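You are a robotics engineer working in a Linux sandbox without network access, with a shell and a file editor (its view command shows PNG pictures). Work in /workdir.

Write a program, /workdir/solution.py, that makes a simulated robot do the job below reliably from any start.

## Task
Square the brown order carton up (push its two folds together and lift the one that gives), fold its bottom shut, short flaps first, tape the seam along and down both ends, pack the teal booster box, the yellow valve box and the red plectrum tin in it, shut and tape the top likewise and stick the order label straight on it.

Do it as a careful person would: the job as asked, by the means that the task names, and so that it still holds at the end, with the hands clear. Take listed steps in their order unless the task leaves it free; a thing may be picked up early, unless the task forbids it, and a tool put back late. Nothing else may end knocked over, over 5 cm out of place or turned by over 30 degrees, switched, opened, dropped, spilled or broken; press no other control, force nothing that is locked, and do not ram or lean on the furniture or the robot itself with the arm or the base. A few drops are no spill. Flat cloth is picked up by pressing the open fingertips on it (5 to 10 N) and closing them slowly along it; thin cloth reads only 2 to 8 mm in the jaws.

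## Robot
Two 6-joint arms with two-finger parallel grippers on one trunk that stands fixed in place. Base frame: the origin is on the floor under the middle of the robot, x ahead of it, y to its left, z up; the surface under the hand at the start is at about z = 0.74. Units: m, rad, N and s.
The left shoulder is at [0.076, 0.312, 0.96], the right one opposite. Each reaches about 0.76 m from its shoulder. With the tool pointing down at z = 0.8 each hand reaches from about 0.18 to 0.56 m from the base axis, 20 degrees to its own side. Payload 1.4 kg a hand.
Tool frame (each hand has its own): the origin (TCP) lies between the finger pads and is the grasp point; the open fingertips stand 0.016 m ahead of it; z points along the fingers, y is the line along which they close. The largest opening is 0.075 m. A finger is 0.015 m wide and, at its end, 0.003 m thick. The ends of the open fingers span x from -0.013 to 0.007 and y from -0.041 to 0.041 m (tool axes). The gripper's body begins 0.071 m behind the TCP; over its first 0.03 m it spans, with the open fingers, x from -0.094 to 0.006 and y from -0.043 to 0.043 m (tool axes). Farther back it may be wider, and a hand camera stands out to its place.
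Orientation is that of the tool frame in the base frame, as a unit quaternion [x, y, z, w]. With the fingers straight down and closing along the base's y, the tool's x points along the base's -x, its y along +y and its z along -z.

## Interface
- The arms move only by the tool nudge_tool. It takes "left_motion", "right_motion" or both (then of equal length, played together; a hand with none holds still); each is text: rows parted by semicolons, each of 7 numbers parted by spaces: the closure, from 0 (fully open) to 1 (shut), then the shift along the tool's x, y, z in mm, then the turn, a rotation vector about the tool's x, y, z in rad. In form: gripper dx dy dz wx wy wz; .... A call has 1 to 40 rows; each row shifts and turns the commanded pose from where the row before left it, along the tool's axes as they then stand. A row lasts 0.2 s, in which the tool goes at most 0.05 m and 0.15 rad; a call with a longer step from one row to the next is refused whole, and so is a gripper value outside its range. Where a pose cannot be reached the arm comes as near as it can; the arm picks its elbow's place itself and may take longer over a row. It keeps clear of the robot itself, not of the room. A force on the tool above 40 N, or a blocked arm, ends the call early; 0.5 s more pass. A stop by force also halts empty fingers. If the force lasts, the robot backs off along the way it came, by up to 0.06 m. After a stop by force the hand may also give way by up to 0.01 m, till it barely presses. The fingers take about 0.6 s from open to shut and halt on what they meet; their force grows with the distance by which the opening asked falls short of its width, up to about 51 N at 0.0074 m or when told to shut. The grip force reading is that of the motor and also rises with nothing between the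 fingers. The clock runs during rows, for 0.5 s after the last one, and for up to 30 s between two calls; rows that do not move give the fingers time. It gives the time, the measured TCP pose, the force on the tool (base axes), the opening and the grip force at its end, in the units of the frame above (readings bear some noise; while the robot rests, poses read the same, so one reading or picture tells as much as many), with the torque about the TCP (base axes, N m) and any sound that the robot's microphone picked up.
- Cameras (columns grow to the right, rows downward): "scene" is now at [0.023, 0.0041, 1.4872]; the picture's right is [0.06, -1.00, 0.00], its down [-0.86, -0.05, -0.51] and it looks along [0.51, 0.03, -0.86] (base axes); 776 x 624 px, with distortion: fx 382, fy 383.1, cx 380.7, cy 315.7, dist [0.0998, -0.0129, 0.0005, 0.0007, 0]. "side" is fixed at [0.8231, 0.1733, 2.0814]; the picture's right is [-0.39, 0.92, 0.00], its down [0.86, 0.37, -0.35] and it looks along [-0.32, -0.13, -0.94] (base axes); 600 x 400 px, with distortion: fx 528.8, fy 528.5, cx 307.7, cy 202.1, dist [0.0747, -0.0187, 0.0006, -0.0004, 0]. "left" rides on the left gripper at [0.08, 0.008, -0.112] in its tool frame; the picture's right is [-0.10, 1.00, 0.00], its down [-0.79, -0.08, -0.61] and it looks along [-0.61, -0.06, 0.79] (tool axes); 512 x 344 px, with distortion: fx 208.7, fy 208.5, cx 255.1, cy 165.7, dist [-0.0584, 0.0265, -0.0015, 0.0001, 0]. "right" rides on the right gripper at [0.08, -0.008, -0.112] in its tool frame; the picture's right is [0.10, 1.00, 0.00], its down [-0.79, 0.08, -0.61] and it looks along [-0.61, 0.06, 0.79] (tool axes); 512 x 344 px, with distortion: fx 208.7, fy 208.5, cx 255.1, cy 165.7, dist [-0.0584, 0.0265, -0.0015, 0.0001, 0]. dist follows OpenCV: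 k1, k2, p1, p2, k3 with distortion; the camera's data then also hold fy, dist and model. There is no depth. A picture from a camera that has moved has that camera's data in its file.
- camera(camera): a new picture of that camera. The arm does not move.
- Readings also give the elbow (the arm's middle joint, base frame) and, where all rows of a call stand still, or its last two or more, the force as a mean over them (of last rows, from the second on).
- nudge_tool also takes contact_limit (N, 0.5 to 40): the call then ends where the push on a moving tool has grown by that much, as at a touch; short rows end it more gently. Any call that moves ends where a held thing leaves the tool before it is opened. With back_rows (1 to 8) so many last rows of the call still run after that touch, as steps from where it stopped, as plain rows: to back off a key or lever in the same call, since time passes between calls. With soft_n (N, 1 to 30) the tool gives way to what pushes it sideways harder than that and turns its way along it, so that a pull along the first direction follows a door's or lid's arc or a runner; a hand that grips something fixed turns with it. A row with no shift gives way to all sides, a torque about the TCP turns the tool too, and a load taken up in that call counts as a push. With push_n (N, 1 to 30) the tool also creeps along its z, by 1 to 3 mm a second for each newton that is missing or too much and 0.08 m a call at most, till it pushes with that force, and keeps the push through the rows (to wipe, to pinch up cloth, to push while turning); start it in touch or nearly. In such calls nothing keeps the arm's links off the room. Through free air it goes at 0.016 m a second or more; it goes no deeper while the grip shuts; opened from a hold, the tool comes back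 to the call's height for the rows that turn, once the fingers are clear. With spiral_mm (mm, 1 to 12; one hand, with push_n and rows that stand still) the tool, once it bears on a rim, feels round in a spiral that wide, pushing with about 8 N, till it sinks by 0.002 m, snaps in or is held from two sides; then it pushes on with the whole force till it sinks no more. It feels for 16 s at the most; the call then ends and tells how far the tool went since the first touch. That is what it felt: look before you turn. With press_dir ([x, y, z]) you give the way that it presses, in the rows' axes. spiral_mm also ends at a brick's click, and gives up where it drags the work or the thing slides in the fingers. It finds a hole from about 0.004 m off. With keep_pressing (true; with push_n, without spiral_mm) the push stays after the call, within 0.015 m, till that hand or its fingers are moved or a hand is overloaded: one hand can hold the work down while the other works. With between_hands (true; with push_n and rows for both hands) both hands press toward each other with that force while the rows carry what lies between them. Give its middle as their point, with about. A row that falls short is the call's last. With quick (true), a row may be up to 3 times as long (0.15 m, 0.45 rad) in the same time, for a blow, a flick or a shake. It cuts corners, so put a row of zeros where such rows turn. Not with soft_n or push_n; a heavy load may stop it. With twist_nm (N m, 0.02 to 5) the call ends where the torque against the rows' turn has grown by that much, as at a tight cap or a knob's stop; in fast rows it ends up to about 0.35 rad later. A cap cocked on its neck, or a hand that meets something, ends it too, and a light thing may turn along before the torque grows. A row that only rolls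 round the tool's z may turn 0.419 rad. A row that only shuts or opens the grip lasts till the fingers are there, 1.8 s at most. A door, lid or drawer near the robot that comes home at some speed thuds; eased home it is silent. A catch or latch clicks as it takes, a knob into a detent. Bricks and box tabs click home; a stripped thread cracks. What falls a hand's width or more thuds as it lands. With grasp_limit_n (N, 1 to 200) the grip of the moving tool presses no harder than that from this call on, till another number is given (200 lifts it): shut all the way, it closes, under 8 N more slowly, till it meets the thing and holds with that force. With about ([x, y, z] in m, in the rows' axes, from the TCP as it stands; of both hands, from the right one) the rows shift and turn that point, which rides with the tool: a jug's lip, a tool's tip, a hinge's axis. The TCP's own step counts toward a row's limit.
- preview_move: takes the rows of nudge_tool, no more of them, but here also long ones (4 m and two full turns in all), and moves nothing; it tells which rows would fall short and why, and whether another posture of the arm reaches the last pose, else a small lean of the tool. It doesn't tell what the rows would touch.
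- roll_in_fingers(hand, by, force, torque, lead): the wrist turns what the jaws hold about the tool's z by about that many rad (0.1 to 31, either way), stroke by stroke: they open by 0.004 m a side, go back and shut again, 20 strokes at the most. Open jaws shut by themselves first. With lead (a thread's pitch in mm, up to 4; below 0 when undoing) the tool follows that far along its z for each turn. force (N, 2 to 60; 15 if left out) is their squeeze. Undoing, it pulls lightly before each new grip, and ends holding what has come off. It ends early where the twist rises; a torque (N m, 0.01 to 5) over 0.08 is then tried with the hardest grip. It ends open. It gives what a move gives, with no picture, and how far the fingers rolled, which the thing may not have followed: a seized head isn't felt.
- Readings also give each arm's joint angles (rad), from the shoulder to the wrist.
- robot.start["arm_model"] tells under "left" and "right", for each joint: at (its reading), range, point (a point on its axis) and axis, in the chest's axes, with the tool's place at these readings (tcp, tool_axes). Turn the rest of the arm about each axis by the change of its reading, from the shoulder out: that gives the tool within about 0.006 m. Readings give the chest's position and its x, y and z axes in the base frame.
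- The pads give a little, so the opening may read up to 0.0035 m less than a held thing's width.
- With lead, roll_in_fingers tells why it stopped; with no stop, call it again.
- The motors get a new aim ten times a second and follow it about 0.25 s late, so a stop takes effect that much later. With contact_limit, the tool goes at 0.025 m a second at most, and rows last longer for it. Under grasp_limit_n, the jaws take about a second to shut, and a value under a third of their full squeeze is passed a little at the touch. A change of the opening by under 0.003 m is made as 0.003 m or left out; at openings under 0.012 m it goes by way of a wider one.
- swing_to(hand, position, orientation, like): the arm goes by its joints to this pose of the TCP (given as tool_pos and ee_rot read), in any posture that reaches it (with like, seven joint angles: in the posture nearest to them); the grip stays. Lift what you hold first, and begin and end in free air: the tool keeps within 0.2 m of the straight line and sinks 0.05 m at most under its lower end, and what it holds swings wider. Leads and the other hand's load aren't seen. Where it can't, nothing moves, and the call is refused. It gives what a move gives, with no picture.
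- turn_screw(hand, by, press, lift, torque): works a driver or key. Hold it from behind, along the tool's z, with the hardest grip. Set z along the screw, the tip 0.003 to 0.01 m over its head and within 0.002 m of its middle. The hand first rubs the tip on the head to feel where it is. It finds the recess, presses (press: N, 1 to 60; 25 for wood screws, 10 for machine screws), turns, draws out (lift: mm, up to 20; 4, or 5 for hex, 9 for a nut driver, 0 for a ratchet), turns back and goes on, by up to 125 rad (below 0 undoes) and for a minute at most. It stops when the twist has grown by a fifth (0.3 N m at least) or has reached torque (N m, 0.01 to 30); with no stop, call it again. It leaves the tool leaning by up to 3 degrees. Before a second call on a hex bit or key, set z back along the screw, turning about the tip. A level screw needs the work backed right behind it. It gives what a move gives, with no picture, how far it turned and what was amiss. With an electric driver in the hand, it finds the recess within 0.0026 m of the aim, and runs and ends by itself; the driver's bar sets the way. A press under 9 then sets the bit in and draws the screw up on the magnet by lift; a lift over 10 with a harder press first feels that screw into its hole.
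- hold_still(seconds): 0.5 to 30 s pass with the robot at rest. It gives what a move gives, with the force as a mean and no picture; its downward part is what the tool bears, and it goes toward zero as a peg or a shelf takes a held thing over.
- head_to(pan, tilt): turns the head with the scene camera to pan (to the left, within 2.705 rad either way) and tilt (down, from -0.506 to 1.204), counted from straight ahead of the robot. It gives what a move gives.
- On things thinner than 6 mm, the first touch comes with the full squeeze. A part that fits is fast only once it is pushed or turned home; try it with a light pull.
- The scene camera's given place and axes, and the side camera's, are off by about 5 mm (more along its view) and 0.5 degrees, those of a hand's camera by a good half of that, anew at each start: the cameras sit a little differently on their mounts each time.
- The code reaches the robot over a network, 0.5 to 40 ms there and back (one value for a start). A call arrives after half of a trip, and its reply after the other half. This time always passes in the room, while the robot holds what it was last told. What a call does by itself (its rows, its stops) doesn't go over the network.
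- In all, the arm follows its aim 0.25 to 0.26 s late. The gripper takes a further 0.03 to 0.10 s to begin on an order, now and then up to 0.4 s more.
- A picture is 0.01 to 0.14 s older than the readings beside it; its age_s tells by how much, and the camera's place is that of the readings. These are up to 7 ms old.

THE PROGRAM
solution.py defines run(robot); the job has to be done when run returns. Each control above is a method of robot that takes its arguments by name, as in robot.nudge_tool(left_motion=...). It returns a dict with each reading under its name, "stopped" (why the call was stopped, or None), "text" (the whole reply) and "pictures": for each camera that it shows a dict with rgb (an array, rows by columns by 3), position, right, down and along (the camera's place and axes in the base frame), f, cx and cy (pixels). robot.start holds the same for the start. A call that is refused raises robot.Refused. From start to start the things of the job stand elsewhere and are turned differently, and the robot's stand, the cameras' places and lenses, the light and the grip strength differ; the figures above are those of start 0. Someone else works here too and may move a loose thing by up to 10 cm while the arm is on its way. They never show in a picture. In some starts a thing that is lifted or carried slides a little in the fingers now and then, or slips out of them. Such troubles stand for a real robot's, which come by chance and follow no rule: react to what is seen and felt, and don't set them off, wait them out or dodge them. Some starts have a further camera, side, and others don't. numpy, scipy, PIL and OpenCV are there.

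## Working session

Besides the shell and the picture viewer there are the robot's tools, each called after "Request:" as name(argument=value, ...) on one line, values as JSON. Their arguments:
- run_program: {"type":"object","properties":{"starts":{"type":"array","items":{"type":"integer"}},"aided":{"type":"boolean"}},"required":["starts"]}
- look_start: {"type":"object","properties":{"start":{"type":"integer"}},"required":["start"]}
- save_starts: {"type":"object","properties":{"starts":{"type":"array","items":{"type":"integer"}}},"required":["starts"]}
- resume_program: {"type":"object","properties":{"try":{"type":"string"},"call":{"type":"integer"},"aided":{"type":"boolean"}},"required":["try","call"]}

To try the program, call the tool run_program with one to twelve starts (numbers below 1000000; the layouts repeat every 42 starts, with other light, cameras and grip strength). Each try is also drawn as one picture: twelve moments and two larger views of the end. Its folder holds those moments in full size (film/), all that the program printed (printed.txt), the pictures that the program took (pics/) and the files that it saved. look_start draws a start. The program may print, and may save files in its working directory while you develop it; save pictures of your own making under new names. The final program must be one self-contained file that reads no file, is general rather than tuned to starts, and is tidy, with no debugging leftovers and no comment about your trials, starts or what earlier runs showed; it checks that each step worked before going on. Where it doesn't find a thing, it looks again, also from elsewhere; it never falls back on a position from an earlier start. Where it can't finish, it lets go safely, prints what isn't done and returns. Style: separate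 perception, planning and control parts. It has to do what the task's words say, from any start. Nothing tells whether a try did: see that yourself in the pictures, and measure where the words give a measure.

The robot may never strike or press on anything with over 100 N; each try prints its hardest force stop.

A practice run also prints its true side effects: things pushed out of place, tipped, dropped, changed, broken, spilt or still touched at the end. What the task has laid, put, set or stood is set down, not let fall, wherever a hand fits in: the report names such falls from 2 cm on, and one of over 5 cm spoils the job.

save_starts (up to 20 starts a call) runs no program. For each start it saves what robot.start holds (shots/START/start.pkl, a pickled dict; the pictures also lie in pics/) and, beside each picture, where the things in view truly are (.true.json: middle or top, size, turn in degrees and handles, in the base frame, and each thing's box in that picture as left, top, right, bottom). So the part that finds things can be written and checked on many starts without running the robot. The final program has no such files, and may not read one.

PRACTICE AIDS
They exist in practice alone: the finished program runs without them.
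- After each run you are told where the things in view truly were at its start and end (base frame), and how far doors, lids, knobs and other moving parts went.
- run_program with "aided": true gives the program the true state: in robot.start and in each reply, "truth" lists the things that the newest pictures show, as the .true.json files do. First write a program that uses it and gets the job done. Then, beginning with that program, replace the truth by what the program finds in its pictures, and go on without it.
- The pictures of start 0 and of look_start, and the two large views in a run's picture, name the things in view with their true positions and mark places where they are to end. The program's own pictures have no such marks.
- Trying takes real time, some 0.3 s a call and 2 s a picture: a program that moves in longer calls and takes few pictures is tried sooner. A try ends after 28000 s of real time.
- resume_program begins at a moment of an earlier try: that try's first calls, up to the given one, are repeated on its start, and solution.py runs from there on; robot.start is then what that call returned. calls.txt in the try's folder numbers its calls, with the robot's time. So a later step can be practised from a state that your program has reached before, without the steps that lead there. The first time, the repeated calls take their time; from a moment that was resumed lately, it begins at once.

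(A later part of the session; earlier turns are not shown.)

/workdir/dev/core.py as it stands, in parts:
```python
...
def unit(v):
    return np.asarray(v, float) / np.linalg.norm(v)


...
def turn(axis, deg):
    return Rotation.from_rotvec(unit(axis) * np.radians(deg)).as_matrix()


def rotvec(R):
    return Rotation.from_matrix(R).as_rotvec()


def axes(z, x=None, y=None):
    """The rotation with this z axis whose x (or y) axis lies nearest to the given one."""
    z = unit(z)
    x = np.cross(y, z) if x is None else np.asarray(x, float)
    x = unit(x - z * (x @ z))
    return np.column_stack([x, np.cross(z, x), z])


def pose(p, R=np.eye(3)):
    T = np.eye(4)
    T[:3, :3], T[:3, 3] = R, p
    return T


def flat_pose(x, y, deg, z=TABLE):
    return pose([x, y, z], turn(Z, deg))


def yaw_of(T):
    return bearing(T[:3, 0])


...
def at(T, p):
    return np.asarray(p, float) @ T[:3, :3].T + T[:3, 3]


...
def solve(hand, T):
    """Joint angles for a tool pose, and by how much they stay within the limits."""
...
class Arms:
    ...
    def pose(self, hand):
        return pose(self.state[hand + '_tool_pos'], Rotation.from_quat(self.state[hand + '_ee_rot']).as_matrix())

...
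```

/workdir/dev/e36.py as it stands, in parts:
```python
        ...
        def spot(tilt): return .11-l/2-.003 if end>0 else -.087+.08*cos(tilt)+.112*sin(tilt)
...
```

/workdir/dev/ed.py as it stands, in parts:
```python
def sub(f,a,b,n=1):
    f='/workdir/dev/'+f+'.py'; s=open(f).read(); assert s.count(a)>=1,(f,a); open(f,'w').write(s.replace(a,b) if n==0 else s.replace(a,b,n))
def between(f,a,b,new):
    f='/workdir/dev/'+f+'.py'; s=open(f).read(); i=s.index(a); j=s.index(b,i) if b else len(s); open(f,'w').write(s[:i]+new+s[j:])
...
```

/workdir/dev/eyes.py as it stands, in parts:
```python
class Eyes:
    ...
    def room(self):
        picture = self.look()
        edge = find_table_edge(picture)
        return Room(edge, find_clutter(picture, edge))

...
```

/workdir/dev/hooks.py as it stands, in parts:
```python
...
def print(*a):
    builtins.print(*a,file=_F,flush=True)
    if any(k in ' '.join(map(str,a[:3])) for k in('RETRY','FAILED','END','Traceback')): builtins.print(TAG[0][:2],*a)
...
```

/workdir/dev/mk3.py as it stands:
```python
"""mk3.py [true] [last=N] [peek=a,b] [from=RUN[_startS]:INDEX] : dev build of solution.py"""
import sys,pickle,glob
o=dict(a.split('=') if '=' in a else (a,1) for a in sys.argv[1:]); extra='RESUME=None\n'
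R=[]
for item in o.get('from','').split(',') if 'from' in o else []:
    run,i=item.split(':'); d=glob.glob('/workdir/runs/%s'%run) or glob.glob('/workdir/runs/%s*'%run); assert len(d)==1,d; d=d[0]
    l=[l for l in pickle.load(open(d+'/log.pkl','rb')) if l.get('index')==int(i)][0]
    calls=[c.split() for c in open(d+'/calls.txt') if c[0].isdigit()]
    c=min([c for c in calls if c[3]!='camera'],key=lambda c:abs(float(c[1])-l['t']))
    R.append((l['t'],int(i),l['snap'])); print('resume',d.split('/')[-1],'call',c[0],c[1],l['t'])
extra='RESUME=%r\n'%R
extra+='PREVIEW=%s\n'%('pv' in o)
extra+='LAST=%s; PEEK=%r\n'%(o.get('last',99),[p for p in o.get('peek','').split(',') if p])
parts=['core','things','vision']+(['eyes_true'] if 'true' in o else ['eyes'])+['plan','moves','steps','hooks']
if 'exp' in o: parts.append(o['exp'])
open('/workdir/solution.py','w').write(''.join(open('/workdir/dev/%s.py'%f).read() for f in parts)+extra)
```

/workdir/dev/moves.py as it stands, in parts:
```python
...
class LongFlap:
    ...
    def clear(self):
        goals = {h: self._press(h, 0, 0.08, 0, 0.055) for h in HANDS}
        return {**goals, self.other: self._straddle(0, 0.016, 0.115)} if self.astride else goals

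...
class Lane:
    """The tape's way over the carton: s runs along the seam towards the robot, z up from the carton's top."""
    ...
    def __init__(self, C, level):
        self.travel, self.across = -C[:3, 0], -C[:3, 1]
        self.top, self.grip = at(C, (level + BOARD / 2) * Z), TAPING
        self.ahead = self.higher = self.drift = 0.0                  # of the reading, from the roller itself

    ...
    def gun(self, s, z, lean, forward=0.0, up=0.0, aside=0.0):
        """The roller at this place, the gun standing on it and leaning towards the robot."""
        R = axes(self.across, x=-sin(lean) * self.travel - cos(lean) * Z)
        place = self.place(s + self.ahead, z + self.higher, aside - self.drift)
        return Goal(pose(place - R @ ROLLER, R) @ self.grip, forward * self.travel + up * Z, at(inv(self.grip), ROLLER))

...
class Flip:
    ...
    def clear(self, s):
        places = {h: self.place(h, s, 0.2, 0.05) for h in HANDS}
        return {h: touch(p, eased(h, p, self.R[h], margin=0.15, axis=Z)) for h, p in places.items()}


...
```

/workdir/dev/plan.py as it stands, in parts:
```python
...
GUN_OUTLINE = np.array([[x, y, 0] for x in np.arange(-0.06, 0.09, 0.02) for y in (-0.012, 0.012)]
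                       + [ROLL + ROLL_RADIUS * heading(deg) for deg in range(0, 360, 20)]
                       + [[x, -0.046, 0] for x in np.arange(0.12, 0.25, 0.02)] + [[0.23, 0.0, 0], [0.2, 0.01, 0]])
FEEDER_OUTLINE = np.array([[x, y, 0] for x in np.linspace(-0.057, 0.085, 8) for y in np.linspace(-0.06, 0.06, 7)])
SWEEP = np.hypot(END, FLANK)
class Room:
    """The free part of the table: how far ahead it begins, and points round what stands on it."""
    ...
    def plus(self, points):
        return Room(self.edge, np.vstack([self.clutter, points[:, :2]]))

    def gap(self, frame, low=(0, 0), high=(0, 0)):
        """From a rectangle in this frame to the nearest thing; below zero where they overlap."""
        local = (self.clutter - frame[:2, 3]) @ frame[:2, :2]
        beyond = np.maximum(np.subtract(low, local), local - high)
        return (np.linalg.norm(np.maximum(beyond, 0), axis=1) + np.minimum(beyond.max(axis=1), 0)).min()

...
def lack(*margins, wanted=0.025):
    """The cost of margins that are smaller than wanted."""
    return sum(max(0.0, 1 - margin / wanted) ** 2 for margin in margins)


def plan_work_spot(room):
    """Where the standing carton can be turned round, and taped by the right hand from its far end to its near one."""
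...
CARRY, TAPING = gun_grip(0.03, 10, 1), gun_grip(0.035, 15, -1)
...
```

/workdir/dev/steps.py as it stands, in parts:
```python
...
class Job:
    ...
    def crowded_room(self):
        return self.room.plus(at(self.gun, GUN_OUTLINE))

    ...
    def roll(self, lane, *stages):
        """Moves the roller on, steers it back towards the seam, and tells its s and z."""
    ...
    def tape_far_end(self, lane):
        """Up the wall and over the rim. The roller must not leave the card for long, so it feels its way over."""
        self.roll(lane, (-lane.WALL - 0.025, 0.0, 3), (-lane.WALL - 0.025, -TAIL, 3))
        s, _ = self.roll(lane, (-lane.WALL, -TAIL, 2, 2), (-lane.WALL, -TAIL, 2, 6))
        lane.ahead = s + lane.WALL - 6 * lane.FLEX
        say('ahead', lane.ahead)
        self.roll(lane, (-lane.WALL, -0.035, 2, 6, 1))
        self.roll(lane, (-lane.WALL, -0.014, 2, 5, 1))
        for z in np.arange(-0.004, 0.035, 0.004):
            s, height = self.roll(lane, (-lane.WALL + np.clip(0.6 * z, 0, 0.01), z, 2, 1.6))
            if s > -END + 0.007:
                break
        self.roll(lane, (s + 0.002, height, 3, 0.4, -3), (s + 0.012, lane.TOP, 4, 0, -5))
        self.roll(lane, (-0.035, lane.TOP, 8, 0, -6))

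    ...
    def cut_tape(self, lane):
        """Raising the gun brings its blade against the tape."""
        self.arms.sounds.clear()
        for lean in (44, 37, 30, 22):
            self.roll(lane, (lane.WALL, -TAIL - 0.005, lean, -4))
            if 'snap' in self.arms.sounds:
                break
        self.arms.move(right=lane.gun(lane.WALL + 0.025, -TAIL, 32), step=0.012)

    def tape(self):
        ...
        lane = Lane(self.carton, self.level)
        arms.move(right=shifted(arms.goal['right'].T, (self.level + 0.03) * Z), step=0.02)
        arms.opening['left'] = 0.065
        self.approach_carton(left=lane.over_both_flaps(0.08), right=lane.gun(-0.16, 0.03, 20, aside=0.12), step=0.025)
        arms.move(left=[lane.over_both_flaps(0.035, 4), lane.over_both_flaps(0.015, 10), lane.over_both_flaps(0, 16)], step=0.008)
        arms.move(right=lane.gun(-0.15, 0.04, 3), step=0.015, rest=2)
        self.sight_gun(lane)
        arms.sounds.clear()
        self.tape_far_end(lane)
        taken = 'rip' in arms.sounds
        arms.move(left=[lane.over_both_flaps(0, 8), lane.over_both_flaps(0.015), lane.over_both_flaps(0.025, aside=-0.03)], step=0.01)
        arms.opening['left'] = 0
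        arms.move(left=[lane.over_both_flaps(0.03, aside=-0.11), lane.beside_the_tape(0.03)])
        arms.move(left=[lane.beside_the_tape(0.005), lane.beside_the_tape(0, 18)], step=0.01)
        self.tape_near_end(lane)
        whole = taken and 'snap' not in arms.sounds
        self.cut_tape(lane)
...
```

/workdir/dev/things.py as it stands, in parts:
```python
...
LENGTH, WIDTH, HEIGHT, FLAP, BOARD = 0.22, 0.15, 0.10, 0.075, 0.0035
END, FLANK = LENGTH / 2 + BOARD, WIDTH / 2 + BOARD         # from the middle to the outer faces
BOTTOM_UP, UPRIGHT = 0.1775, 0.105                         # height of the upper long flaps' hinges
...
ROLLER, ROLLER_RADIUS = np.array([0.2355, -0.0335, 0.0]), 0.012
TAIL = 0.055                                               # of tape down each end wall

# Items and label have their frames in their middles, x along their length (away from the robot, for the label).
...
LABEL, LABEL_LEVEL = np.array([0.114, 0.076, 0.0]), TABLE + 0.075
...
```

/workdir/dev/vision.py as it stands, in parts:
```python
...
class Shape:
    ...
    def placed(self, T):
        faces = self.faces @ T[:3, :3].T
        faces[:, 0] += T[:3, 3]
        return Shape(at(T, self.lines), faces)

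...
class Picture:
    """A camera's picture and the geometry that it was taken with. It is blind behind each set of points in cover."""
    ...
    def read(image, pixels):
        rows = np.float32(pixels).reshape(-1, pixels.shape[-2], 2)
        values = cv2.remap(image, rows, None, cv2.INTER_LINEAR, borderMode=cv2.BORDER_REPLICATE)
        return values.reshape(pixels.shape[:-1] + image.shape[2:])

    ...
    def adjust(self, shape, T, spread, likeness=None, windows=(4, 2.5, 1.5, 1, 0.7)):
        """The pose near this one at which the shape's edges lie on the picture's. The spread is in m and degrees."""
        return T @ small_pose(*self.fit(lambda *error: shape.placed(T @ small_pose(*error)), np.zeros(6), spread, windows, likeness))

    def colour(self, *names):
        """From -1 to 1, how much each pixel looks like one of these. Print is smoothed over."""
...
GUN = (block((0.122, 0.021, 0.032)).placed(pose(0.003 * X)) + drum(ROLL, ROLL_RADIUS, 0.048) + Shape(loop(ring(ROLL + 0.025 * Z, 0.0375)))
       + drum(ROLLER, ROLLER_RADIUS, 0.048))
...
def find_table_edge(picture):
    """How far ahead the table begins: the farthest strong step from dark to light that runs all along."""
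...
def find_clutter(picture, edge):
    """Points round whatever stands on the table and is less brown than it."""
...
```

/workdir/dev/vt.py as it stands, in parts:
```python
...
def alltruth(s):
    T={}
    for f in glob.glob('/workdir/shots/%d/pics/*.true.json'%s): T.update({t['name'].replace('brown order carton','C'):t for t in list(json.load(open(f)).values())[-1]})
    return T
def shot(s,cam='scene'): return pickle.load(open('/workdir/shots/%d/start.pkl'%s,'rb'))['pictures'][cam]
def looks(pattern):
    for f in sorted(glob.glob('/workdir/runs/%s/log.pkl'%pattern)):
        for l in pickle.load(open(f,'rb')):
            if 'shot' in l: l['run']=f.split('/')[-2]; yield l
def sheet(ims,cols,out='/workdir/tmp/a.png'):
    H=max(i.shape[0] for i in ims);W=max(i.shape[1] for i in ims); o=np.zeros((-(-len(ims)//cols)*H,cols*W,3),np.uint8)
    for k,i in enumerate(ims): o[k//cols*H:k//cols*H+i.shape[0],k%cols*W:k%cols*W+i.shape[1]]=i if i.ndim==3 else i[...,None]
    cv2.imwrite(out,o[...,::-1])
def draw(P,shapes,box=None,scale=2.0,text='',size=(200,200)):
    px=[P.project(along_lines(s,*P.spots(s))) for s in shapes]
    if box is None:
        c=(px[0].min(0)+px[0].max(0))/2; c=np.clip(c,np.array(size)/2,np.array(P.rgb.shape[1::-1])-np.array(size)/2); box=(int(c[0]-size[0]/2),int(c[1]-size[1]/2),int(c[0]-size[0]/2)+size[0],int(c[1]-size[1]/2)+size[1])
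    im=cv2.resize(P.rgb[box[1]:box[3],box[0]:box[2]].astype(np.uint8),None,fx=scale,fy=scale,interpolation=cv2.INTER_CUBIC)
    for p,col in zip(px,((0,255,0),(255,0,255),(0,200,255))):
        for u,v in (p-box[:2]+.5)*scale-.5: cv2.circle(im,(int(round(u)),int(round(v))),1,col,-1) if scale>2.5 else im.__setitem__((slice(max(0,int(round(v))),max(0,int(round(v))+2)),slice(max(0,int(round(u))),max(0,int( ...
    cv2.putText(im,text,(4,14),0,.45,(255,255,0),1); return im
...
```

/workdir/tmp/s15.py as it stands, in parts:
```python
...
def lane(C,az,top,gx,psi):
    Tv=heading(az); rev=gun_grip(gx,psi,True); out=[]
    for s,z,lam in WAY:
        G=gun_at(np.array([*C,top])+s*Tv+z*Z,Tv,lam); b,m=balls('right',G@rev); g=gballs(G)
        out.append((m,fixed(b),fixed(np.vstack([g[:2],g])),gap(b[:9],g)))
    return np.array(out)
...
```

```bash
cd /workdir; cat > tmp/e.py <<'E'
exec(open('/workdir/dev/ed.py').read())
between('plan','def plan_work_spot','def plan_blank_spot','''def plan_work_spot(room):
    """Where the standing carton can be turned round, and taped by the right hand from its far end to its near one.
    The seam points between the head's post and the left arm, where that hand has room at the end of its way."""
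    def cost(C):
        x, y = C[:2, 3]
        margin = solve('right', Lane(C, BOTTOM_UP).gun(-0.15, 0.04, 3).T)[1]
        return (lack(room.gap(C) - SWEEP, room.gap(C, (END, -0.03), (END + 0.06, 0.03)), x - END - room.edge)
                + lack(margin, wanted=0.2) + ((x - 0.43) / 0.06) ** 2 + ((y + 0.02) / 0.15) ** 2)

    return min((flat_pose(x, y, max(-36, -32 + 125 * y))
                for x in np.arange(0.405, 0.486, 0.005) for y in np.arange(-0.12, 0.071, 0.005)), key=cost)


''')
E
cat dev/ed.py; cp dev/plan.py tmp/plan_old.py; python3 tmp/e.py; grep -n "def plan_blank_spot" dev/plan.py
cat > tmp/p5.py <<'E'
exec(open('/workdir/dev/vt.py').read())
exec(open('/workdir/dev/plan.py').read()+open('/workdir/dev/moves.py').read())
def rect(t):
    C=flat_pose(*t['centre'][:2],t['yaw']); a,b=t['size'][0]/2,t['size'][1]/2
    return at(C,np.array([[x,y,0] for x in np.linspace(-a,a,12) for y in np.linspace(-b,b,12)]))
def roomof(s):
    T=alltruth(s); P=Picture(shot(s))
    e=find_table_edge(P); c=find_clutter(P,e); c=c[(c[:,0]>.55)&(c[:,1]>.05)]
    l=T['order label']; Lb=flat_pose(*l['centre'][:2],l['yaw']+90,LABEL_LEVEL)
    g=T['red tape gun']; G=flat_pose(*g['handles'][0][:2],g['yaw'])
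    return Room(e,np.vstack([c,np.zeros((0,2))])).plus(rect(T['order tray'])).plus(at(Lb,FEEDER_OUTLINE)),G,Lb,T
if __name__=='__main__':
  for s in range(42):
    try: room,G,Lb,T=roomof(s)
    except KeyError as x: print(s,x); continue
    t0=time.time(); R=room.plus(at(G,GUN_OUTLINE)); C=plan_work_spot(R); x=C[0,3]
    print(s,C[:2,3],'%.0f'%yaw_of(C),'sweep %.3f nose %.3f edge %.3f'%(R.gap(C)-SWEEP,R.gap(C,(END,-.03),(END+.06,.03)),x-END-R.edge),'box %.3f'%R.gap(C,(-END,-FLANK),(END,FLANK)),'m %.2f'%solve('right',Lane(C,BOTTOM_UP).gun(-.15,.04,3).T)[1],'%.1f'%(time.time()-t0))
E
python3 tmp/p5.py
```

```text
def sub(f,a,b,n=1):
    f='/workdir/dev/'+f+'.py'; s=open(f).read(); assert s.count(a)>=1,(f,a); open(f,'w').write(s.replace(a,b) if n==0 else s.replace(a,b,n))
def between(f,a,b,new):
    f='/workdir/dev/'+f+'.py'; s=open(f).read(); i=s.index(a); j=s.index(b,i) if b else len(s); open(f,'w').write(s[:i]+new+s[j:])
def add(f,new): open('/workdir/dev/'+f+'.py','a').write(new)
50:def plan_blank_spot(room, blank):
0 'red tape gun'
1 'red tape gun'
2 [0.425 0.035] -28 sweep 0.047 nose 0.022 edge 0.097 box 0.067 m 0.19 0.3
3 [0.405 0.03 ] -28 sweep 0.023 nose 0.018 edge 0.061 box 0.043 m 0.33 0.3
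4 'red tape gun'
5 'red tape gun'
6 [ 0.43 -0.02] -34 sweep 0.057 nose 0.027 edge 0.094 box 0.066 m 0.39 0.3
7 'red tape gun'
8 [ 0.43  -0.025] -35 sweep 0.055 nose 0.025 edge 0.056 box 0.073 m 0.41 0.3
9 'order tray'
10 'order tray'
11 'red tape gun'
12 'red tape gun'
13 'red tape gun'
14 'red tape gun'
15 [ 0.43 -0.02] -34 sweep 0.061 nose 0.036 edge 0.048 box 0.080 m 0.39 0.3
16 'red tape gun'
17 'red tape gun'
18 [ 0.43 -0.05] -36 sweep 0.024 nose 0.059 edge 0.060 box 0.029 m 0.44 0.4
19 'red tape gun'
20 'red tape gun'
21 [0.405 0.065] -24 sweep 0.035 nose 0.008 edge 0.077 box 0.050 m 0.17 0.3
22 'red tape gun'
23 [ 0.43 -0.02] -34 sweep 0.069 nose 0.045 edge 0.032 box 0.070 m 0.39 0.3
24 'red tape gun'
25 'red tape gun'
26 [0.43 0.01] -31 sweep 0.047 nose 0.029 edge 0.094 box 0.058 m 0.27 0.3
27 'red tape gun'
28 'red tape gun'
29 'red tape gun'
30 'red tape gun'
31 'red tape gun'
32 [ 0.43 -0.02] -34 sweep 0.067 nose 0.029 edge 0.052 box 0.089 m 0.39 0.3
33 [ 0.43 -0.02] -34 sweep 0.069 nose 0.097 edge 0.054 box 0.079 m 0.39 0.3
34 'red tape gun'
35 'red tape gun'
36 'red tape gun'
37 [0.425 0.005] -31 sweep 0.059 nose 0.024 edge 0.043 box 0.084 m 0.32 0.3
38 'red tape gun'
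39 'red tape gun'
40 'red tape gun'
41 'red tape gun'
```

```bash
cd /workdir; python3 - <<'E'
s=open('tmp/p5.py').read()
s=s.replace("g=T['red tape gun']; G=flat_pose(*g['handles'][0][:2],g['yaw'])","g=T.get('red tape gun'); G=flat_pose(*g['handles'][0][:2],g['yaw']) if g else flat_pose(.4,-.42,0)")
s=s.replace("rect(T['order tray'])","rect(T.get('order tray') or dict(T['yellow valve box'],size=[.15,.27]))")
open('tmp/p5.py','w').write(s)
E
python3 tmp/p5.py
```

```text
0 [0.425 0.01 ] -31 sweep 0.043 nose 0.024 edge 0.089 box 0.050 m 0.30 0.3
1 [ 0.43  -0.055] -36 sweep 0.023 nose 0.075 edge 0.058 box 0.055 m 0.44 0.3
2 [0.425 0.035] -28 sweep 0.047 nose 0.022 edge 0.097 box 0.067 m 0.19 0.3
3 [0.405 0.03 ] -28 sweep 0.023 nose 0.018 edge 0.061 box 0.043 m 0.33 0.3
4 [ 0.425 -0.09 ] -36 sweep 0.022 nose 0.100 edge 0.061 box 0.046 m 0.45 0.3
5 [ 0.425 -0.01 ] -33 sweep 0.061 nose 0.025 edge 0.039 box 0.085 m 0.38 0.4
6 [ 0.43 -0.02] -34 sweep 0.057 nose 0.027 edge 0.094 box 0.066 m 0.39 0.3
7 [ 0.43  -0.005] -33 sweep 0.042 nose 0.024 edge 0.102 box 0.053 m 0.34 0.3
8 [ 0.43  -0.025] -35 sweep 0.055 nose 0.025 edge 0.056 box 0.073 m 0.41 0.3
9 [ 0.43 -0.02] -34 sweep 0.077 nose 0.044 edge 0.048 box 0.094 m 0.39 0.3
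10 [ 0.45  -0.105] -36 sweep 0.025 nose 0.092 edge 0.020 box 0.031 m 0.29 0.3
11 [ 0.425 -0.02 ] -34 sweep 0.024 nose 0.042 edge 0.121 box 0.024 m 0.42 0.3
12 [ 0.43 -0.02] -34 sweep 0.056 nose 0.031 edge 0.044 box 0.072 m 0.39 0.2
13 [ 0.435 -0.02 ] -34 sweep 0.079 nose 0.082 edge 0.021 box 0.103 m 0.36 0.3
14 [ 0.44 -0.02] -34 sweep 0.069 nose 0.073 edge 0.020 box 0.078 m 0.33 0.2
15 [ 0.43 -0.02] -34 sweep 0.061 nose 0.036 edge 0.048 box 0.080 m 0.39 0.3
16 [ 0.445 -0.02 ] -34 sweep 0.095 nose 0.102 edge 0.021 box 0.122 m 0.30 0.3
17 [0.42 0.  ] -32 sweep 0.023 nose 0.021 edge 0.116 box 0.045 m 0.37 0.3
18 [ 0.43 -0.05] -36 sweep 0.024 nose 0.059 edge 0.060 box 0.029 m 0.44 0.3
19 [ 0.43  -0.005] -33 sweep 0.043 nose 0.024 edge 0.096 box 0.044 m 0.34 0.3
20 [ 0.43 -0.02] -34 sweep 0.080 nose 0.055 edge 0.096 box 0.099 m 0.39 0.3
21 [0.405 0.065] -24 sweep 0.035 nose 0.008 edge 0.077 box 0.050 m 0.17 0.4
22 [ 0.43 -0.02] -34 sweep 0.027 nose 0.039 edge 0.124 box 0.064 m 0.39 0.3
23 [ 0.43 -0.02] -34 sweep 0.069 nose 0.045 edge 0.032 box 0.070 m 0.39 0.3
24 [ 0.43  -0.045] -36 sweep 0.025 nose 0.048 edge 0.048 box 0.076 m 0.44 0.3
25 [ 0.43  -0.015] -34 sweep 0.052 nose 0.026 edge 0.108 box 0.064 m 0.37 0.3
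26 [0.43 0.01] -31 sweep 0.047 nose 0.029 edge 0.094 box 0.058 m 0.27 0.3
27 [ 0.43 -0.02] -34 sweep 0.028 nose 0.096 edge 0.044 box 0.067 m 0.39 0.2
28 [ 0.42  -0.005] -33 sweep 0.024 nose 0.023 edge 0.088 box 0.035 m 0.39 0.4
29 [ 0.43 -0.02] -34 sweep 0.075 nose 0.044 edge 0.104 box 0.094 m 0.39 0.3
30 [ 0.445 -0.02 ] -34 sweep 0.073 nose 0.038 edge 0.021 box 0.088 m 0.30 0.3
31 [ 0.455 -0.02 ] -34 sweep 0.101 nose 0.065 edge 0.019 box 0.125 m 0.24 0.3
32 [ 0.43 -0.02] -34 sweep 0.067 nose 0.029 edge 0.052 box 0.089 m 0.39 0.3
33 [ 0.43 -0.02] -34 sweep 0.069 nose 0.097 edge 0.054 box 0.079 m 0.39 0.3
34 [ 0.43 -0.02] -34 sweep 0.059 nose 0.027 edge 0.052 box 0.059 m 0.39 0.3
35 [ 0.43 -0.03] -36 sweep 0.024 nose 0.039 edge 0.052 box 0.080 m 0.43 0.2
36 [ 0.43 -0.02] -34 sweep 0.080 nose 0.044 edge 0.058 box 0.104 m 0.39 0.2
37 [0.425 0.005] -31 sweep 0.059 nose 0.024 edge 0.043 box 0.084 m 0.32 0.2
38 [ 0.43 -0.02] -34 sweep 0.085 nose 0.058 edge 0.050 box 0.094 m 0.39 0.3
39 [ 0.43 -0.02] -34 sweep 0.045 nose 0.026 edge 0.104 box 0.080 m 0.39 0.2
40 [ 0.43 -0.02] -34 sweep 0.067 nose 0.042 edge 0.056 box 0.082 m 0.39 0.3
41 [ 0.48  -0.035] -36 sweep 0.064 nose 0.065 edge 0.006 box 0.098 m 0.13 0.2
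```

```bash
cd /workdir; cat > tmp/e.py <<'E'
exec(open('/workdir/dev/ed.py').read())
sub('things','TAIL = 0.055                                               # of tape down each end wall\n','TAILS = {BOTTOM_UP: 0.055, UPRIGHT: 0.04}                  # of tape down each end wall: the two tapes must not meet\n')
sub('moves',"self.top, self.grip = at(C, (level + BOARD / 2) * Z), TAPING","self.top, self.tail, self.grip = at(C, (level + BOARD / 2) * Z), TAILS[level], TAPING")
sub('steps','TAIL','lane.tail',0)
sub('steps',"        self.roll(lane, (-lane.WALL, -0.035, 2, 6, 1))\n","        self.roll(lane, (-lane.WALL, 0.02 - lane.tail, 2, 6, 1))\n        self.arms.sounds.clear()\n")
sub('steps',"        arms.sounds.clear()\n        self.tape_far_end(lane)","        self.tape_far_end(lane)")
sub('hooks',"    t0=time.time()\n    try:","    if REPLAN: job.spot=plan_work_spot(job.crowded_room()); print('spot',job.spot[:2,3],yaw_of(job.spot))\n    t0=time.time()\n    try:")
sub('mk3',"extra+='PREVIEW","extra+='REPLAN=%s\\n'%('replan' in o)\nextra+='PREVIEW")
E
python3 tmp/e.py; grep -n "tail" dev/steps.py; python3 dev/mk3.py replan peek=tap,label from=077_start21:11,075_start33:6
```

```text
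330:        self.roll(lane, (-lane.WALL - 0.025, 0.0, 3), (-lane.WALL - 0.025, -lane.tail, 3))
331:        s, _ = self.roll(lane, (-lane.WALL, -lane.tail, 2, 2), (-lane.WALL, -lane.tail, 2, 6))
334:        self.roll(lane, (-lane.WALL, 0.02 - lane.tail, 2, 6, 1))
366:        self.roll(lane, (lane.WALL, -lane.tail - 0.005, 54, -5.5, -1))
372:            self.roll(lane, (lane.WALL, -lane.tail - 0.005, lean, -4))
375:        self.arms.move(right=lane.gun(lane.WALL + 0.025, -lane.tail, 32), step=0.012)
resume 077_start21 call 552 659.2 659.2
resume 075_start33 call 376 445.8 445.8
```

Request:
resume_program(try="077_start21", call=552, aided=true)

```text
start 21: the program ran to its end; ended at 1151 s after 445 calls; force stops 0; side effects: none; picture: runs/079_start21/film.png
truly, at the start (base frame, m): brown order carton middle [0.385, 0.046, 0.742], turned -110.0 degrees; teal booster box middle [0.486, 0.321, 0.765], turned 95.0 degrees; brown order carton inside top [0.343, 0.061, 0.818], turned -110.0 degrees; yellow valve box middle [0.403, 0.314, 0.764], turned 95.0 degrees; red plectrum tin middle [0.321, 0.307, 0.755], turned 95.0 degrees; order label middle [0.603, -0.09, 0.815], turned -109.0 degrees; order tray middle [0.404, 0.314, 0.746], turned 95.0 degrees; cress seedling middle [0.2, -0.62, 0.913], turned 80.0 degrees; brown order carton left bottom flap middle [0.317, 0.108, 0.748], turned to 0.0 degrees (shut 90.0, open 0.0); red tape gun middle [0.446, -0.3, 0.769], turned 0.0 degrees; brown order carton front bottom flap middle [0.302, 0.076, 0.742], turned to 0.0 degrees (shut 90.0, open 0.0); brown order carton left wall middle [0.397, 0.079, 0.748], turned to 2.0 degrees (shut 90.0, open 0.0); brown order carton right top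 flap middle [0.403, -0.157, 0.744], turned to -0.0 degrees (shut 90.0, open 0.0); brown order carton left top flap middle [0.477, 0.05, 0.748], turned to 0.0 degrees (shut 90.0, open 0.0); brown order carton right wall middle [0.323, -0.128, 0.744], turned to 2.0 degrees (shut 90.0, open 0.0); heated propagator warmth selector middle [0.4, -0.721, 0.894], turned to 0.0 degrees (shut 0.0, open 150.0)
truly, at the end (base frame, m): brown order carton middle [0.372, 0.049, 0.792], turned -166.0 degrees; teal booster box middle [0.336, 0.156, 0.768], turned -159.0 degrees; brown order carton inside top [0.354, 0.123, 0.748], turned -166.0 degrees; yellow valve box middle [0.327, 0.071, 0.767], turned -157.0 degrees; red plectrum tin middle [0.428, 0.099, 0.758], turned -162.0 degrees; order label middle [0.358, 0.095, 0.846], turned -78.0 degrees; cress seedling middle [0.2, -0.62, 0.913], turned 80.0 degrees; brown order carton back wall middle [0.341, 0.199, 0.792], turned to 87.8 degrees (shut 90.0, open 0.0); brown order carton back top flap middle [0.35, 0.162, 0.843], turned to 90.1 degrees (shut 90.0, open 0.0); order tray middle [0.404, 0.314, 0.746], turned 95.0 degrees; heated propagator warmth selector middle [0.4, -0.721, 0.894], turned to 0.0 degrees (shut 0.0, open 150.0); kitchen scale tare button middle [0.494, 0.645, 0.899], slid to -0.0 (shut 0.0, open 0.002); moisture meter middle [-0.131, -0.618, 0.873], turned 170.0 degrees; red tape gun middle [0.436, -0.305, 0.769], turned -4.0 degrees; brown order carton right top flap middle [0.286, 0.105, 0.839], turned to 89.9 degrees (shut 90.0, open 0.0); heated propagator lamp switch middle [0.48, -0.714, 0.885], turned to -0.0 degrees (shut 0.0, open 48.0)
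truly, parts that move: brown order carton left bottom flap turns from 90 (shut) to 0 (open) degrees: 0 at the start, 0 to 94.1 on the way, 89.7 at the end; brown order carton front bottom flap turns from 90 (shut) to 0 (open) degrees: 0 at the start, 0 to 90.3 on the way, 90 at the end; brown order carton left wall turns from 90 (shut) to 0 (open) degrees: 2 at the start, 2 to 92.3 on the way, 92.2 at the end; brown order carton right top flap turns from 90 (shut) to 0 (open) degrees: -0 at the start, -0.6 to 129.9 on the way, 89.9 at the end; brown order carton left top flap turns from 90 (shut) to 0 (open) degrees: 0 at the start, -0.1 to 155 on the way, 92.9 at the end; brown order carton right wall turns from 90 (shut) to 0 (open) degrees: 2 at the start, 2 to 92.3 on the way, 92.2 at the end; heated propagator warmth selector turns from 0 (shut) to 150 (open) degrees: 0 at the start, 0 to 0 on the way, 0 at the end; kitchen scale tare button slides from 0 (shut) to 2 (open) mm: -0 at the start, -0 to -0 on the way, -0 at the end
12    RETRY 893.7 the tape tore
14 END 1148.0 real 1005
```

```bash
cd /workdir; grep -v "^   [0-9]* [0-9.]* \[" runs/079_start21/detail.txt | cut -c1-175
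```

```text
spot [0.405 0.065] -23.87499999999998
11:folding the long flaps of the top 659.2 real 0
   > carton 659.2 [377  68] -89 84 93 0 3 err [-1 -1] -0.3 90 rt=78 sup 0.85
   turned 678.6 miss [ 2 -1  2] [-3  0  2] F [ 0  0 -1] [ 0  0 -2]
   > carton 685.0 [406  68] -20 78 96 0 3 err [-2  1] 0.1 90 rt=78 sup 0.82
   play 0.0062 0.003
   8 705.1 L [-55  52  -2] [-3 -1  2] [ 1 -6 -4] R [-26 -66  61] [-1  1  6] [ 0  6 -1]
   18 706.3 L [-55  51  -2] [-3 -1  2] [ 1 -6 -4] R [-26 -59  59] [-1  0  5] [ 0  9 -3]
   30 707.5 L [-55  51  -2] [-3 -1  2] [ 1 -6 -4] R [-27 -47  56] [-2  0  5] [ 0  7 -4]
   42 708.7 L [-55  51  -2] [-3 -1  2] [ 1 -6 -4] R [-27 -35  50] [-2  3  7] [ 1  6 -6]
   55 710.1 L [-55  52  -2] [-3 -1  2] [ 1 -5 -4] R [-29 -25  40] [-4  6  7] [ 1  5 -7]
   70 711.5 L [-55  52  -2] [-3  0  2] [ 1 -4 -4] R [-30 -16  24] [-5  9  4] [ 1  2 -7]
   82 712.7 L [-55  53  -3] [-3  1  2] [ 1 -3 -4] R [-30 -13  11] [-5  9  2] [ 1  0 -8]
   90 713.7 L [-55  53  -3] [-3  1  2] [ 1 -2 -4] R [-30 -17  -2] [-5  4 -4] [ 0 -1 -9]
   > carton 732.8 [406  66] -19 81 93 0 54 err [-1  0] 0.6 90 rt=89 sup 0.75
   play 0.0049 0.0041
   8 753.8 L [-2 65 50] [-2 -1 -5] [ 1 -6 -1] R [ -1 -74 -11] [-1  1  6] [ 0  7 -1]
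   18 755.0 L [-2 59 48] [-2  2 -6] [ 1 -8 -2] R [  0 -73 -11] [0 1 6] [ 0  7 -1]
   30 756.2 L [-2 46 44] [-2  1 -7] [ 0 -7 -3] R [  0 -73 -11] [0 1 6] [ 0  7 -1]
   42 757.4 L [-1 35 37] [-1 -1 -7] [ 0 -5 -4] R [  0 -73 -11] [0 1 6] [ 0  7 -1]
   55 758.6 L [ 0 26 26] [ 0 -3 -7] [-1 -4 -5] R [  0 -73 -11] [0 1 6] [ 0  6 -1]
   70 760.0 L [ 0 19 12] [ 0 -3 -8] [-1 -2 -5] R [  0 -73 -11] [0 1 6] [ 0  5 -1]
   82 761.3 L [ 0 19  0] [ 0 -2 -9] [-1 -1 -6] R [  0 -73 -11] [0 1 6] [ 0  3 -1]
   90 762.3 L [ 0 19 -2] [ 0 -2 -4] [  0  -1 -10] R [  0 -73 -11] [0 1 6] [ 0  2 -1]
   > carton 781.5 [408  67] -20 105 96 54 54 err [-1  0] -0.3 90 bt=53 rt=89 sup 0.82
12:taping the top 781.5 real 222
   > carton 781.5 [408  66] -20 90 96 54 54 err [-2  0] -0.4 90 bt=53 rt=89 sup 0.82
   > gun 781.5 [ 423 -417  769] 51 err [-1  1  0] 0 0.999
   > gun_at_hand 793.1 [ 426 -412  764] 54 err [ 2  6 -5] 3 1.0
   width 0.0218
   > held_gun 812.1 [-6  7 -2] err [ 5  2 -4] 0.678
   -0.150 -0.040 815.4 [-147    1  -31] 3 F [-0.3 -1.9 -2.2] L [ -3   0 -21] true [-142    4  -27] 3 [ 2 77] 159.0
   -0.126 -0.040 817.2 [-123    4  -46] 1 F [ 6.  -0.3  0. ] L [ -3   0 -21] true [-127   10  -43] 3 [ 2 77] 159.0 rip
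   ahead -0.0038
   -0.126 -0.020 818.7 [-119    2  -24] 1 F [ 5.8 -0.3  0.9] L [ -3   0 -21] true [-128    7  -21] 2 [ 2 77] 159.0 rip
   -0.126 -0.014 819.7 [-120    1  -17] 1 F [ 4.8 -0.5  0.6] L [ -3   0 -21] true [-126    7  -15] 2 [ 2 77] 159.0
   -0.126 -0.004 821.0 [-123    1  -12] 1 F [1.7 0.4 0.2] L [ -3   0 -21] true [-128    4  -10] 3 [ 2 77] 159.0
   -0.126 0.000 822.0 [-123   -1   -6] 1 F [1.6 0.5 0.2] L [ -3   0 -21] true [-128    4   -4] 2 [ 2 77] 159.0
   -0.123 0.004 823.0 [-118   -2    1] 1 F [ 1.4  0.5 -0.1] L [ -3   0 -21] true [-123    3    3] 2 [ 2 77] 159.0
   -0.121 0.008 824.0 [-114   -2    5] 1 F [ 1.3  0.6 -0.2] L [ -3   0 -21] true [-117    2    8] 2 [ 2 77] 159.0
   -0.118 0.012 825.1 [-97   1   8] -1 F [ 0.4  0.4 -0.2] L [ -3   0 -21] true [-100    3   10] 0 [ 2 77] 159.0
   -0.085 0.012 827.1 [-79   3   5] 2 F [-0.3 -0.4 -4.8] L [ -3   0 -21] true [-81   6   9] 4 [ 2 77] 159.0 rip
   -0.035 0.012 829.8 [-35   5   4] 8 F [ 0.2 -0.8 -5.7] L [ -3   0 -21] true [-38   7   9] 9 [ 2 77] 159.0 rip
   0.005 0.012 841.0 [8 4 5] 23 F [-0.4 -1.  -6.2] L [ -2   1 -21] true [8 7 9] 25 [ 2 77] 159.0 rip, rip
   0.035 0.012 843.8 [39  3  5] 37 F [-1.8 -2.5 -7.6] L [ -2   1 -21] true [40  8 10] 38 [ 2 77] 159.0 rip
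   0.060 0.012 846.2 [61  1  6] 48 F [-1.4 -2.1 -6.4] L [ -2   1 -21] true [63  9 10] 49 [ 2 77] 159.0 rip
   > held_gun 846.2 [-10  13 -15] err [ -2  18 -18] 0.624
   0.075 0.012 847.9 [84  2 -7] 48 F [-0.8 -0.3 -4.5] L [ -2   1 -21] true [76 17 11] 51 [ 2 77] 159.0
   0.090 0.012 849.1 [95  4 -7] 48 F [-0.4 -0.5 -3.2] L [ -2   1 -21] true [89 19 10] 51 [ 2 77] 159.0
   0.100 0.012 850.6 [99 -5 10] 50 F [-1.2 -1.8 -4.4] L [ -2   1 -21] true [93 13 10] 53 [ 2 77] 159.0
   0.105 0.012 851.6 [105  -4   9] 50 F [-0.5 -1.  -3.8] L [ -2   1 -21] true [99 13  9] 53 [ 2 77] 159.0
   0.110 0.012 852.6 [112  -4  10] 50 F [-0.5 -0.8 -4. ] L [ -2   1 -21] true [106  13   9] 53 [ 2 77] 159.0
   0.115 0.012 853.6 [128   1  -2] 48 F [-2.4 -2.1 -3.7] L [ -2   1 -21] true [122  17  -4] 51 [ 2 77] 159.0
   0.126 -0.014 855.9 [122   2 -17] 54 F [-4.4 -0.8  0.2] L [ -2   1 -21] true [124  19 -18] 56 [ 2 77] 159.0
   0.126 -0.035 857.3 [121  -2 -32] 55 F [-6.  -1.2 -1.2] L [ -2   1 -21] true [125  15 -34] 56 [ 2 77] 159.0 snap, rip
   0.126 -0.045 858.5 [122  -2 -41] 55 F [-5.8 -1.  -1.1] L [ -2   1 -21] true [123  13 -42] 57 [ 2 77] 159.0
   0.126 -0.045 860.4 [123  -6 -40] 44 F [-5.1 -1.6 -2.3] L [ -2   1 -21] true [123   9 -43] 46 [ 2 77] 159.0 rip
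   0.126 -0.045 862.0 [125  -6 -38] 38 F [-6.  -3.5 -4.7] L [ -2   1 -21] true [124  10 -41] 40 [ 2 77] 159.0 rip, snap
   > gun 893.7 [ 422 -414  769] 51 err [-1  1  0] 0 1.0
   > carton 893.7 [408  67] -21 90 90 63 27 err [-1  1] 0.5 90 bt=90 rt=90 sup 0.73
   RETRY 893.7 the tape tore
   > carton 903.2 [408  67] -20 96 99 63 27 err [-1  1] 0.5 90 bt=90 rt=90 sup 0.72
   > gun_at_hand 913.4 [ 425 -409  764] 54 err [ 2  6 -5] 3 1.0
   width 0.0218
   > held_gun 932.6 [-6  7 -1] err [ 3  1 -3] 0.702
   -0.150 -0.040 935.9 [-145    1  -31] 3 F [-0.4 -1.7 -2.2] L [ -6   1 -26] true [-139    5  -28] 3 [ 1 78] 159.0
   -0.126 -0.040 937.7 [-124    4  -46] 1 F [ 6.  -0.8 -0.2] L [ -6   1 -26] true [-128   10  -43] 2 [ 1 78] 159.0 rip
   ahead -0.0052
   -0.126 -0.020 939.1 [-119    4  -23] 0 F [ 5.7 -1.3  0.7] L [ -6   1 -26] true [-127   10  -22] 2 [ 1 78] 159.0 rip
   -0.126 -0.014 940.2 [-120    1  -18] 1 F [ 4.8 -1.2  0. ] L [ -6   1 -26] true [-129    8  -16] 2 [ 1 78] 159.0
   -0.126 -0.004 941.4 [-123   -2   -8] 1 F [ 1.6 -0.2 -0.1] L [ -6   1 -26] true [-130    2   -6] 2 [ 1 78] 159.0
   -0.126 0.000 942.4 [-122   -1   -6] 1 F [1.5 0.2 0.3] L [ -6   1 -26] true [-129    2   -4] 2 [ 1 78] 159.0
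   -0.123 0.004 943.5 [-118   -4    2] 1 F [1.3 0.6 0. ] L [ -6   1 -26] true [-123    0    3] 2 [ 1 78] 159.0
   -0.121 0.008 944.5 [-112   -1    6] 0 F [ 1.1 -0.1 -0.4] L [ -6   1 -26] true [-118    5    8] 1 [ 1 78] 159.0
   -0.118 0.012 945.5 [-95   1   8] -2 F [0.2 0.3 0.1] L [ -6   1 -26] true [-100    4    9] -1 [ 1 78] 159.0
   -0.083 0.012 947.5 [-79   2   6] 3 F [-0.1 -0.4 -4.4] L [ -6   1 -26] true [-82   7   9] 4 [ 0 77] 159.0 rip
   -0.035 0.012 950.0 [-36   5   5] 8 F [ 0.1 -1.1 -5.8] L [ -6   1 -26] true [-38   9  10] 8 [ 0 77] 159.0 rip
   0.005 0.012 961.3 [5 4 5] 24 F [-0.2 -1.  -6.2] L [ -2   1 -20] true [4 9 9] 24 [ 0 77] 159.0 rip, rip, rip
   0.035 0.012 964.1 [38  3  6] 37 F [-1.7 -2.5 -7.5] L [ -2   1 -20] true [37 10  9] 38 [ 0 77] 159.0 rip
   0.060 0.012 966.6 [60  0  6] 48 F [-1.  -1.5 -6.3] L [ -2   1 -20] true [59  8  9] 49 [ 0 77] 159.0 rip
   > held_gun 966.6 [ -7   5 -10] err [  0  10 -13] 0.635
   0.075 0.012 968.3 [78  3 -2] 49 F [-0.6 -0.7 -5.2] L [ -2   1 -21] true [75 12 10] 50 [ 0 77] 159.0 rip
   0.090 0.012 969.6 [93  2 -1] 48 F [-0.8 -1.1 -4.5] L [ -2   1 -21] true [91 10  9] 50 [ 0 77] 159.0
   0.100 0.012 971.0 [98 -3 10] 50 F [-0.8 -1.5 -4.1] L [ -2   1 -21] true [96  6  9] 51 [ 0 77] 159.0 rip
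   0.105 0.012 972.1 [102  -3  10] 50 F [-0.5 -1.1 -4.4] L [ -2   1 -21] true [99  7 10] 52 [ 0 77] 159.0
   0.110 0.012 973.1 [108  -3  10] 50 F [ 0.1 -0.2 -3.8] L [ -2   1 -21] true [104   8  10] 52 [ 0 77] 159.0
   0.115 0.012 974.1 [125  10 -13] 48 F [-2.1 -2.4 -2.9] L [ -2   1 -20] true [124  19 -15] 49 [ 0 77] 159.0
   0.126 -0.014 976.5 [119  -2 -16] 55 F [-4.7 -1.2 -0.7] L [ -2   1 -21] true [122   7 -18] 55 [ 0 77] 159.0
   0.126 -0.035 977.9 [120  -3 -33] 55 F [-6.  -1.5 -1.2] L [ -2   1 -20] true [123   7 -36] 55 [ 0 77] 159.0 rip
   0.126 -0.045 979.1 [120  -3 -42] 55 F [-5.9 -1.3 -1.1] L [ -2   1 -20] true [121   8 -43] 55 [ 0 77] 159.0 rip
   0.126 -0.045 981.0 [120  -6 -41] 45 F [-5.1 -1.8 -2.6] L [ -2   1 -21] true [123   3 -45] 45 [ 0 78] 159.0
   0.126 -0.045 982.6 [122  -6 -40] 38 F [-5.2 -2.3 -3.2] L [ -2   1 -21] true [124   2 -43] 38 [ 0 78] 159.0 snap
   > gun 1018.0 [ 423 -414  769] 51 err [-1  1  0] 0 0.999
   > carton 1018.0 [411  66] -20 90 105 63 27 err [-3  2] 0.6 90 bt=90 rt=90 sup 0.7
   > seam_is_taped 1018.0 True [0.34 0.46] [0.18 0.19]
13:putting the tape gun back 1018.0 real 775
   > gun 1018.0 [ 422 -414  769] 50 err [-2  1  0] -1 1.0
   > gun_at_hand 1028.3 [ 427 -413  762] 55 err [ 3  2 -7] 4 0.997
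   width 0.0218
   > gun 1042.7 [ 342 -315  769] -4 err [1 1 0] 0 1.0
14:sticking the label on 1042.7 real 811
   > label 1042.7 [603 -89 815] -19 err [0 1 0] 0 0.828
   > carton 1042.7 [409  67] -21 93 102 63 27 err [0 1] 0.5 90 bt=90 rt=90 sup 0.73
   plan [0.34 0.12] 20.0 -1 0 0.1999
   > carton 1072.0 [357 127] 13 108 90 54 42 err [-1  2] -0.3 90 bt=90 lt=93 rt=90 sup 0.7
   > carton 1092.6 [355 125] 14 108 108 51 42 err [-2  1] -0.3 90 bt=90 lt=93 rt=90 sup 0.71
   > label_at_hand 1102.4 [606 -89 810] -18 err [ 3  1 -5] 1 0.66
   pinch 1107.2 [0.372, 0.049, 0.792] -166.0 90 bt=90 fb=90 ft=90 lt=93 lw=92 rt=90 miss [-1  0 -2] [ 3  1 11] F [0 0 1] [ 1  0 -4]
   width 0.0
   > label_is_gone 1113.0 True -0.943
      teal booster box [-11.  35.  28.] 7 0 [0.747, 0.789]
      yellow valve box [-39. -45.  27.] 9 0 [0.747, 0.787]
      red plectrum tin [ 65. -42.  18.] 4 0 [0.747, 0.769]
      order label [ 10. -25. 180.] 88 41 [0.885, 0.956]
      teal booster box [-11.  35.  28.] 7 0 [0.747, 0.789]
      yellow valve box [-39. -45.  27.] 9 0 [0.747, 0.787]
      red plectrum tin [ 65. -42.  18.] 4 0 [0.747, 0.769]
      order label [ 10. -25. 180.] 88 41 [0.884, 0.956]
      teal booster box [-11.  35.  28.] 7 0 [0.747, 0.789]
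      yellow valve box [-40. -46.  27.] 9 0 [0.747, 0.787]
      red plectrum tin [ 65. -42.  18.] 4 0 [0.747, 0.769]
      order label [ -4. -30. 106.] 88 0 [0.845, 0.847]
   > carton 1148.0 [355 124] 14 105 96 51 42 err [-2  0] -0.2 90 bt=90 lt=93 rt=90 sup 0.68
   > label_on 1148.0 [ -5 -29] -2.2 1.0
   label -2.2304
END 1148.0 real 1005
```

```bash
cd /workdir
cat > tmp/g8.py <<'E'
exec(open('/workdir/dev/vt.py').read())
exec(open('/workdir/dev/plan.py').read()+open('/workdir/dev/moves.py').read())
ims=[]
def true_gun(g,G):
    h=np.array(g['handles'][0][:3]); d=np.array(g['centre'])-h
    z=G[:3,2]-unit(d)*(G[:3,2]@unit(d)); R=axes(z,x=d)@turn(Z,-np.degrees(np.arctan2(.017,.094)))
    return pose(h,R)
for l in looks('079*'):
    if l['what']!='held_gun': continue
    P=Picture(l['shot'],l['mount']); E=l['args'][0]
    F=P.adjust(GUN,E,(0.008,0.008,0.008,3,3,3),P.colour('red','orange'),(6,4,2.5,1.5,1,0.7))
    g=l['truth'].get('red tape gun'); print(l['t'],(at(F,ROLLER)-at(E,ROLLER))*1000,np.degrees(rotvec(E[:3,:3].T@F[:3,:3])),(F[:3,3]-E[:3,3])*1000,(np.array(g['handles'][0][:3])-E[:3,3])*1000, g['tilt'],g['size'])
    ims.append(draw(P,[GUN.placed(F),GUN.placed(E)],scale=2.4,size=(220,200),text='%.0f'%l['t']))
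sheet(ims,2)
E
python3 tmp/g8.py
```

```text
812.1 [-5.775  6.875 -2.14 ] [ 1.073  0.726 -1.886] [ 0.208  0.729 -3.024] [-5.574  1.074  1.245] 91 [0.307, 0.125, 0.058]
846.2 [ -9.88   12.638 -15.074] [-0.693  2.403 -1.634] [ -8.091   2.017 -10.642] [-10.478  -2.994   0.573] 89 [0.307, 0.125, 0.058]
932.6 [-5.566  7.407 -0.87 ] [ 1.131  0.832 -1.598] [-0.879  1.23  -1.596] [-5.647  1.155  1.748] 91 [0.307, 0.125, 0.058]
966.6 [-6.601  5.114 -9.547] [ 0.233  1.152 -0.56 ] [-6.623 -0.051 -7.988] [-8.378 -2.677  0.918] 89 [0.307, 0.125, 0.058]
```

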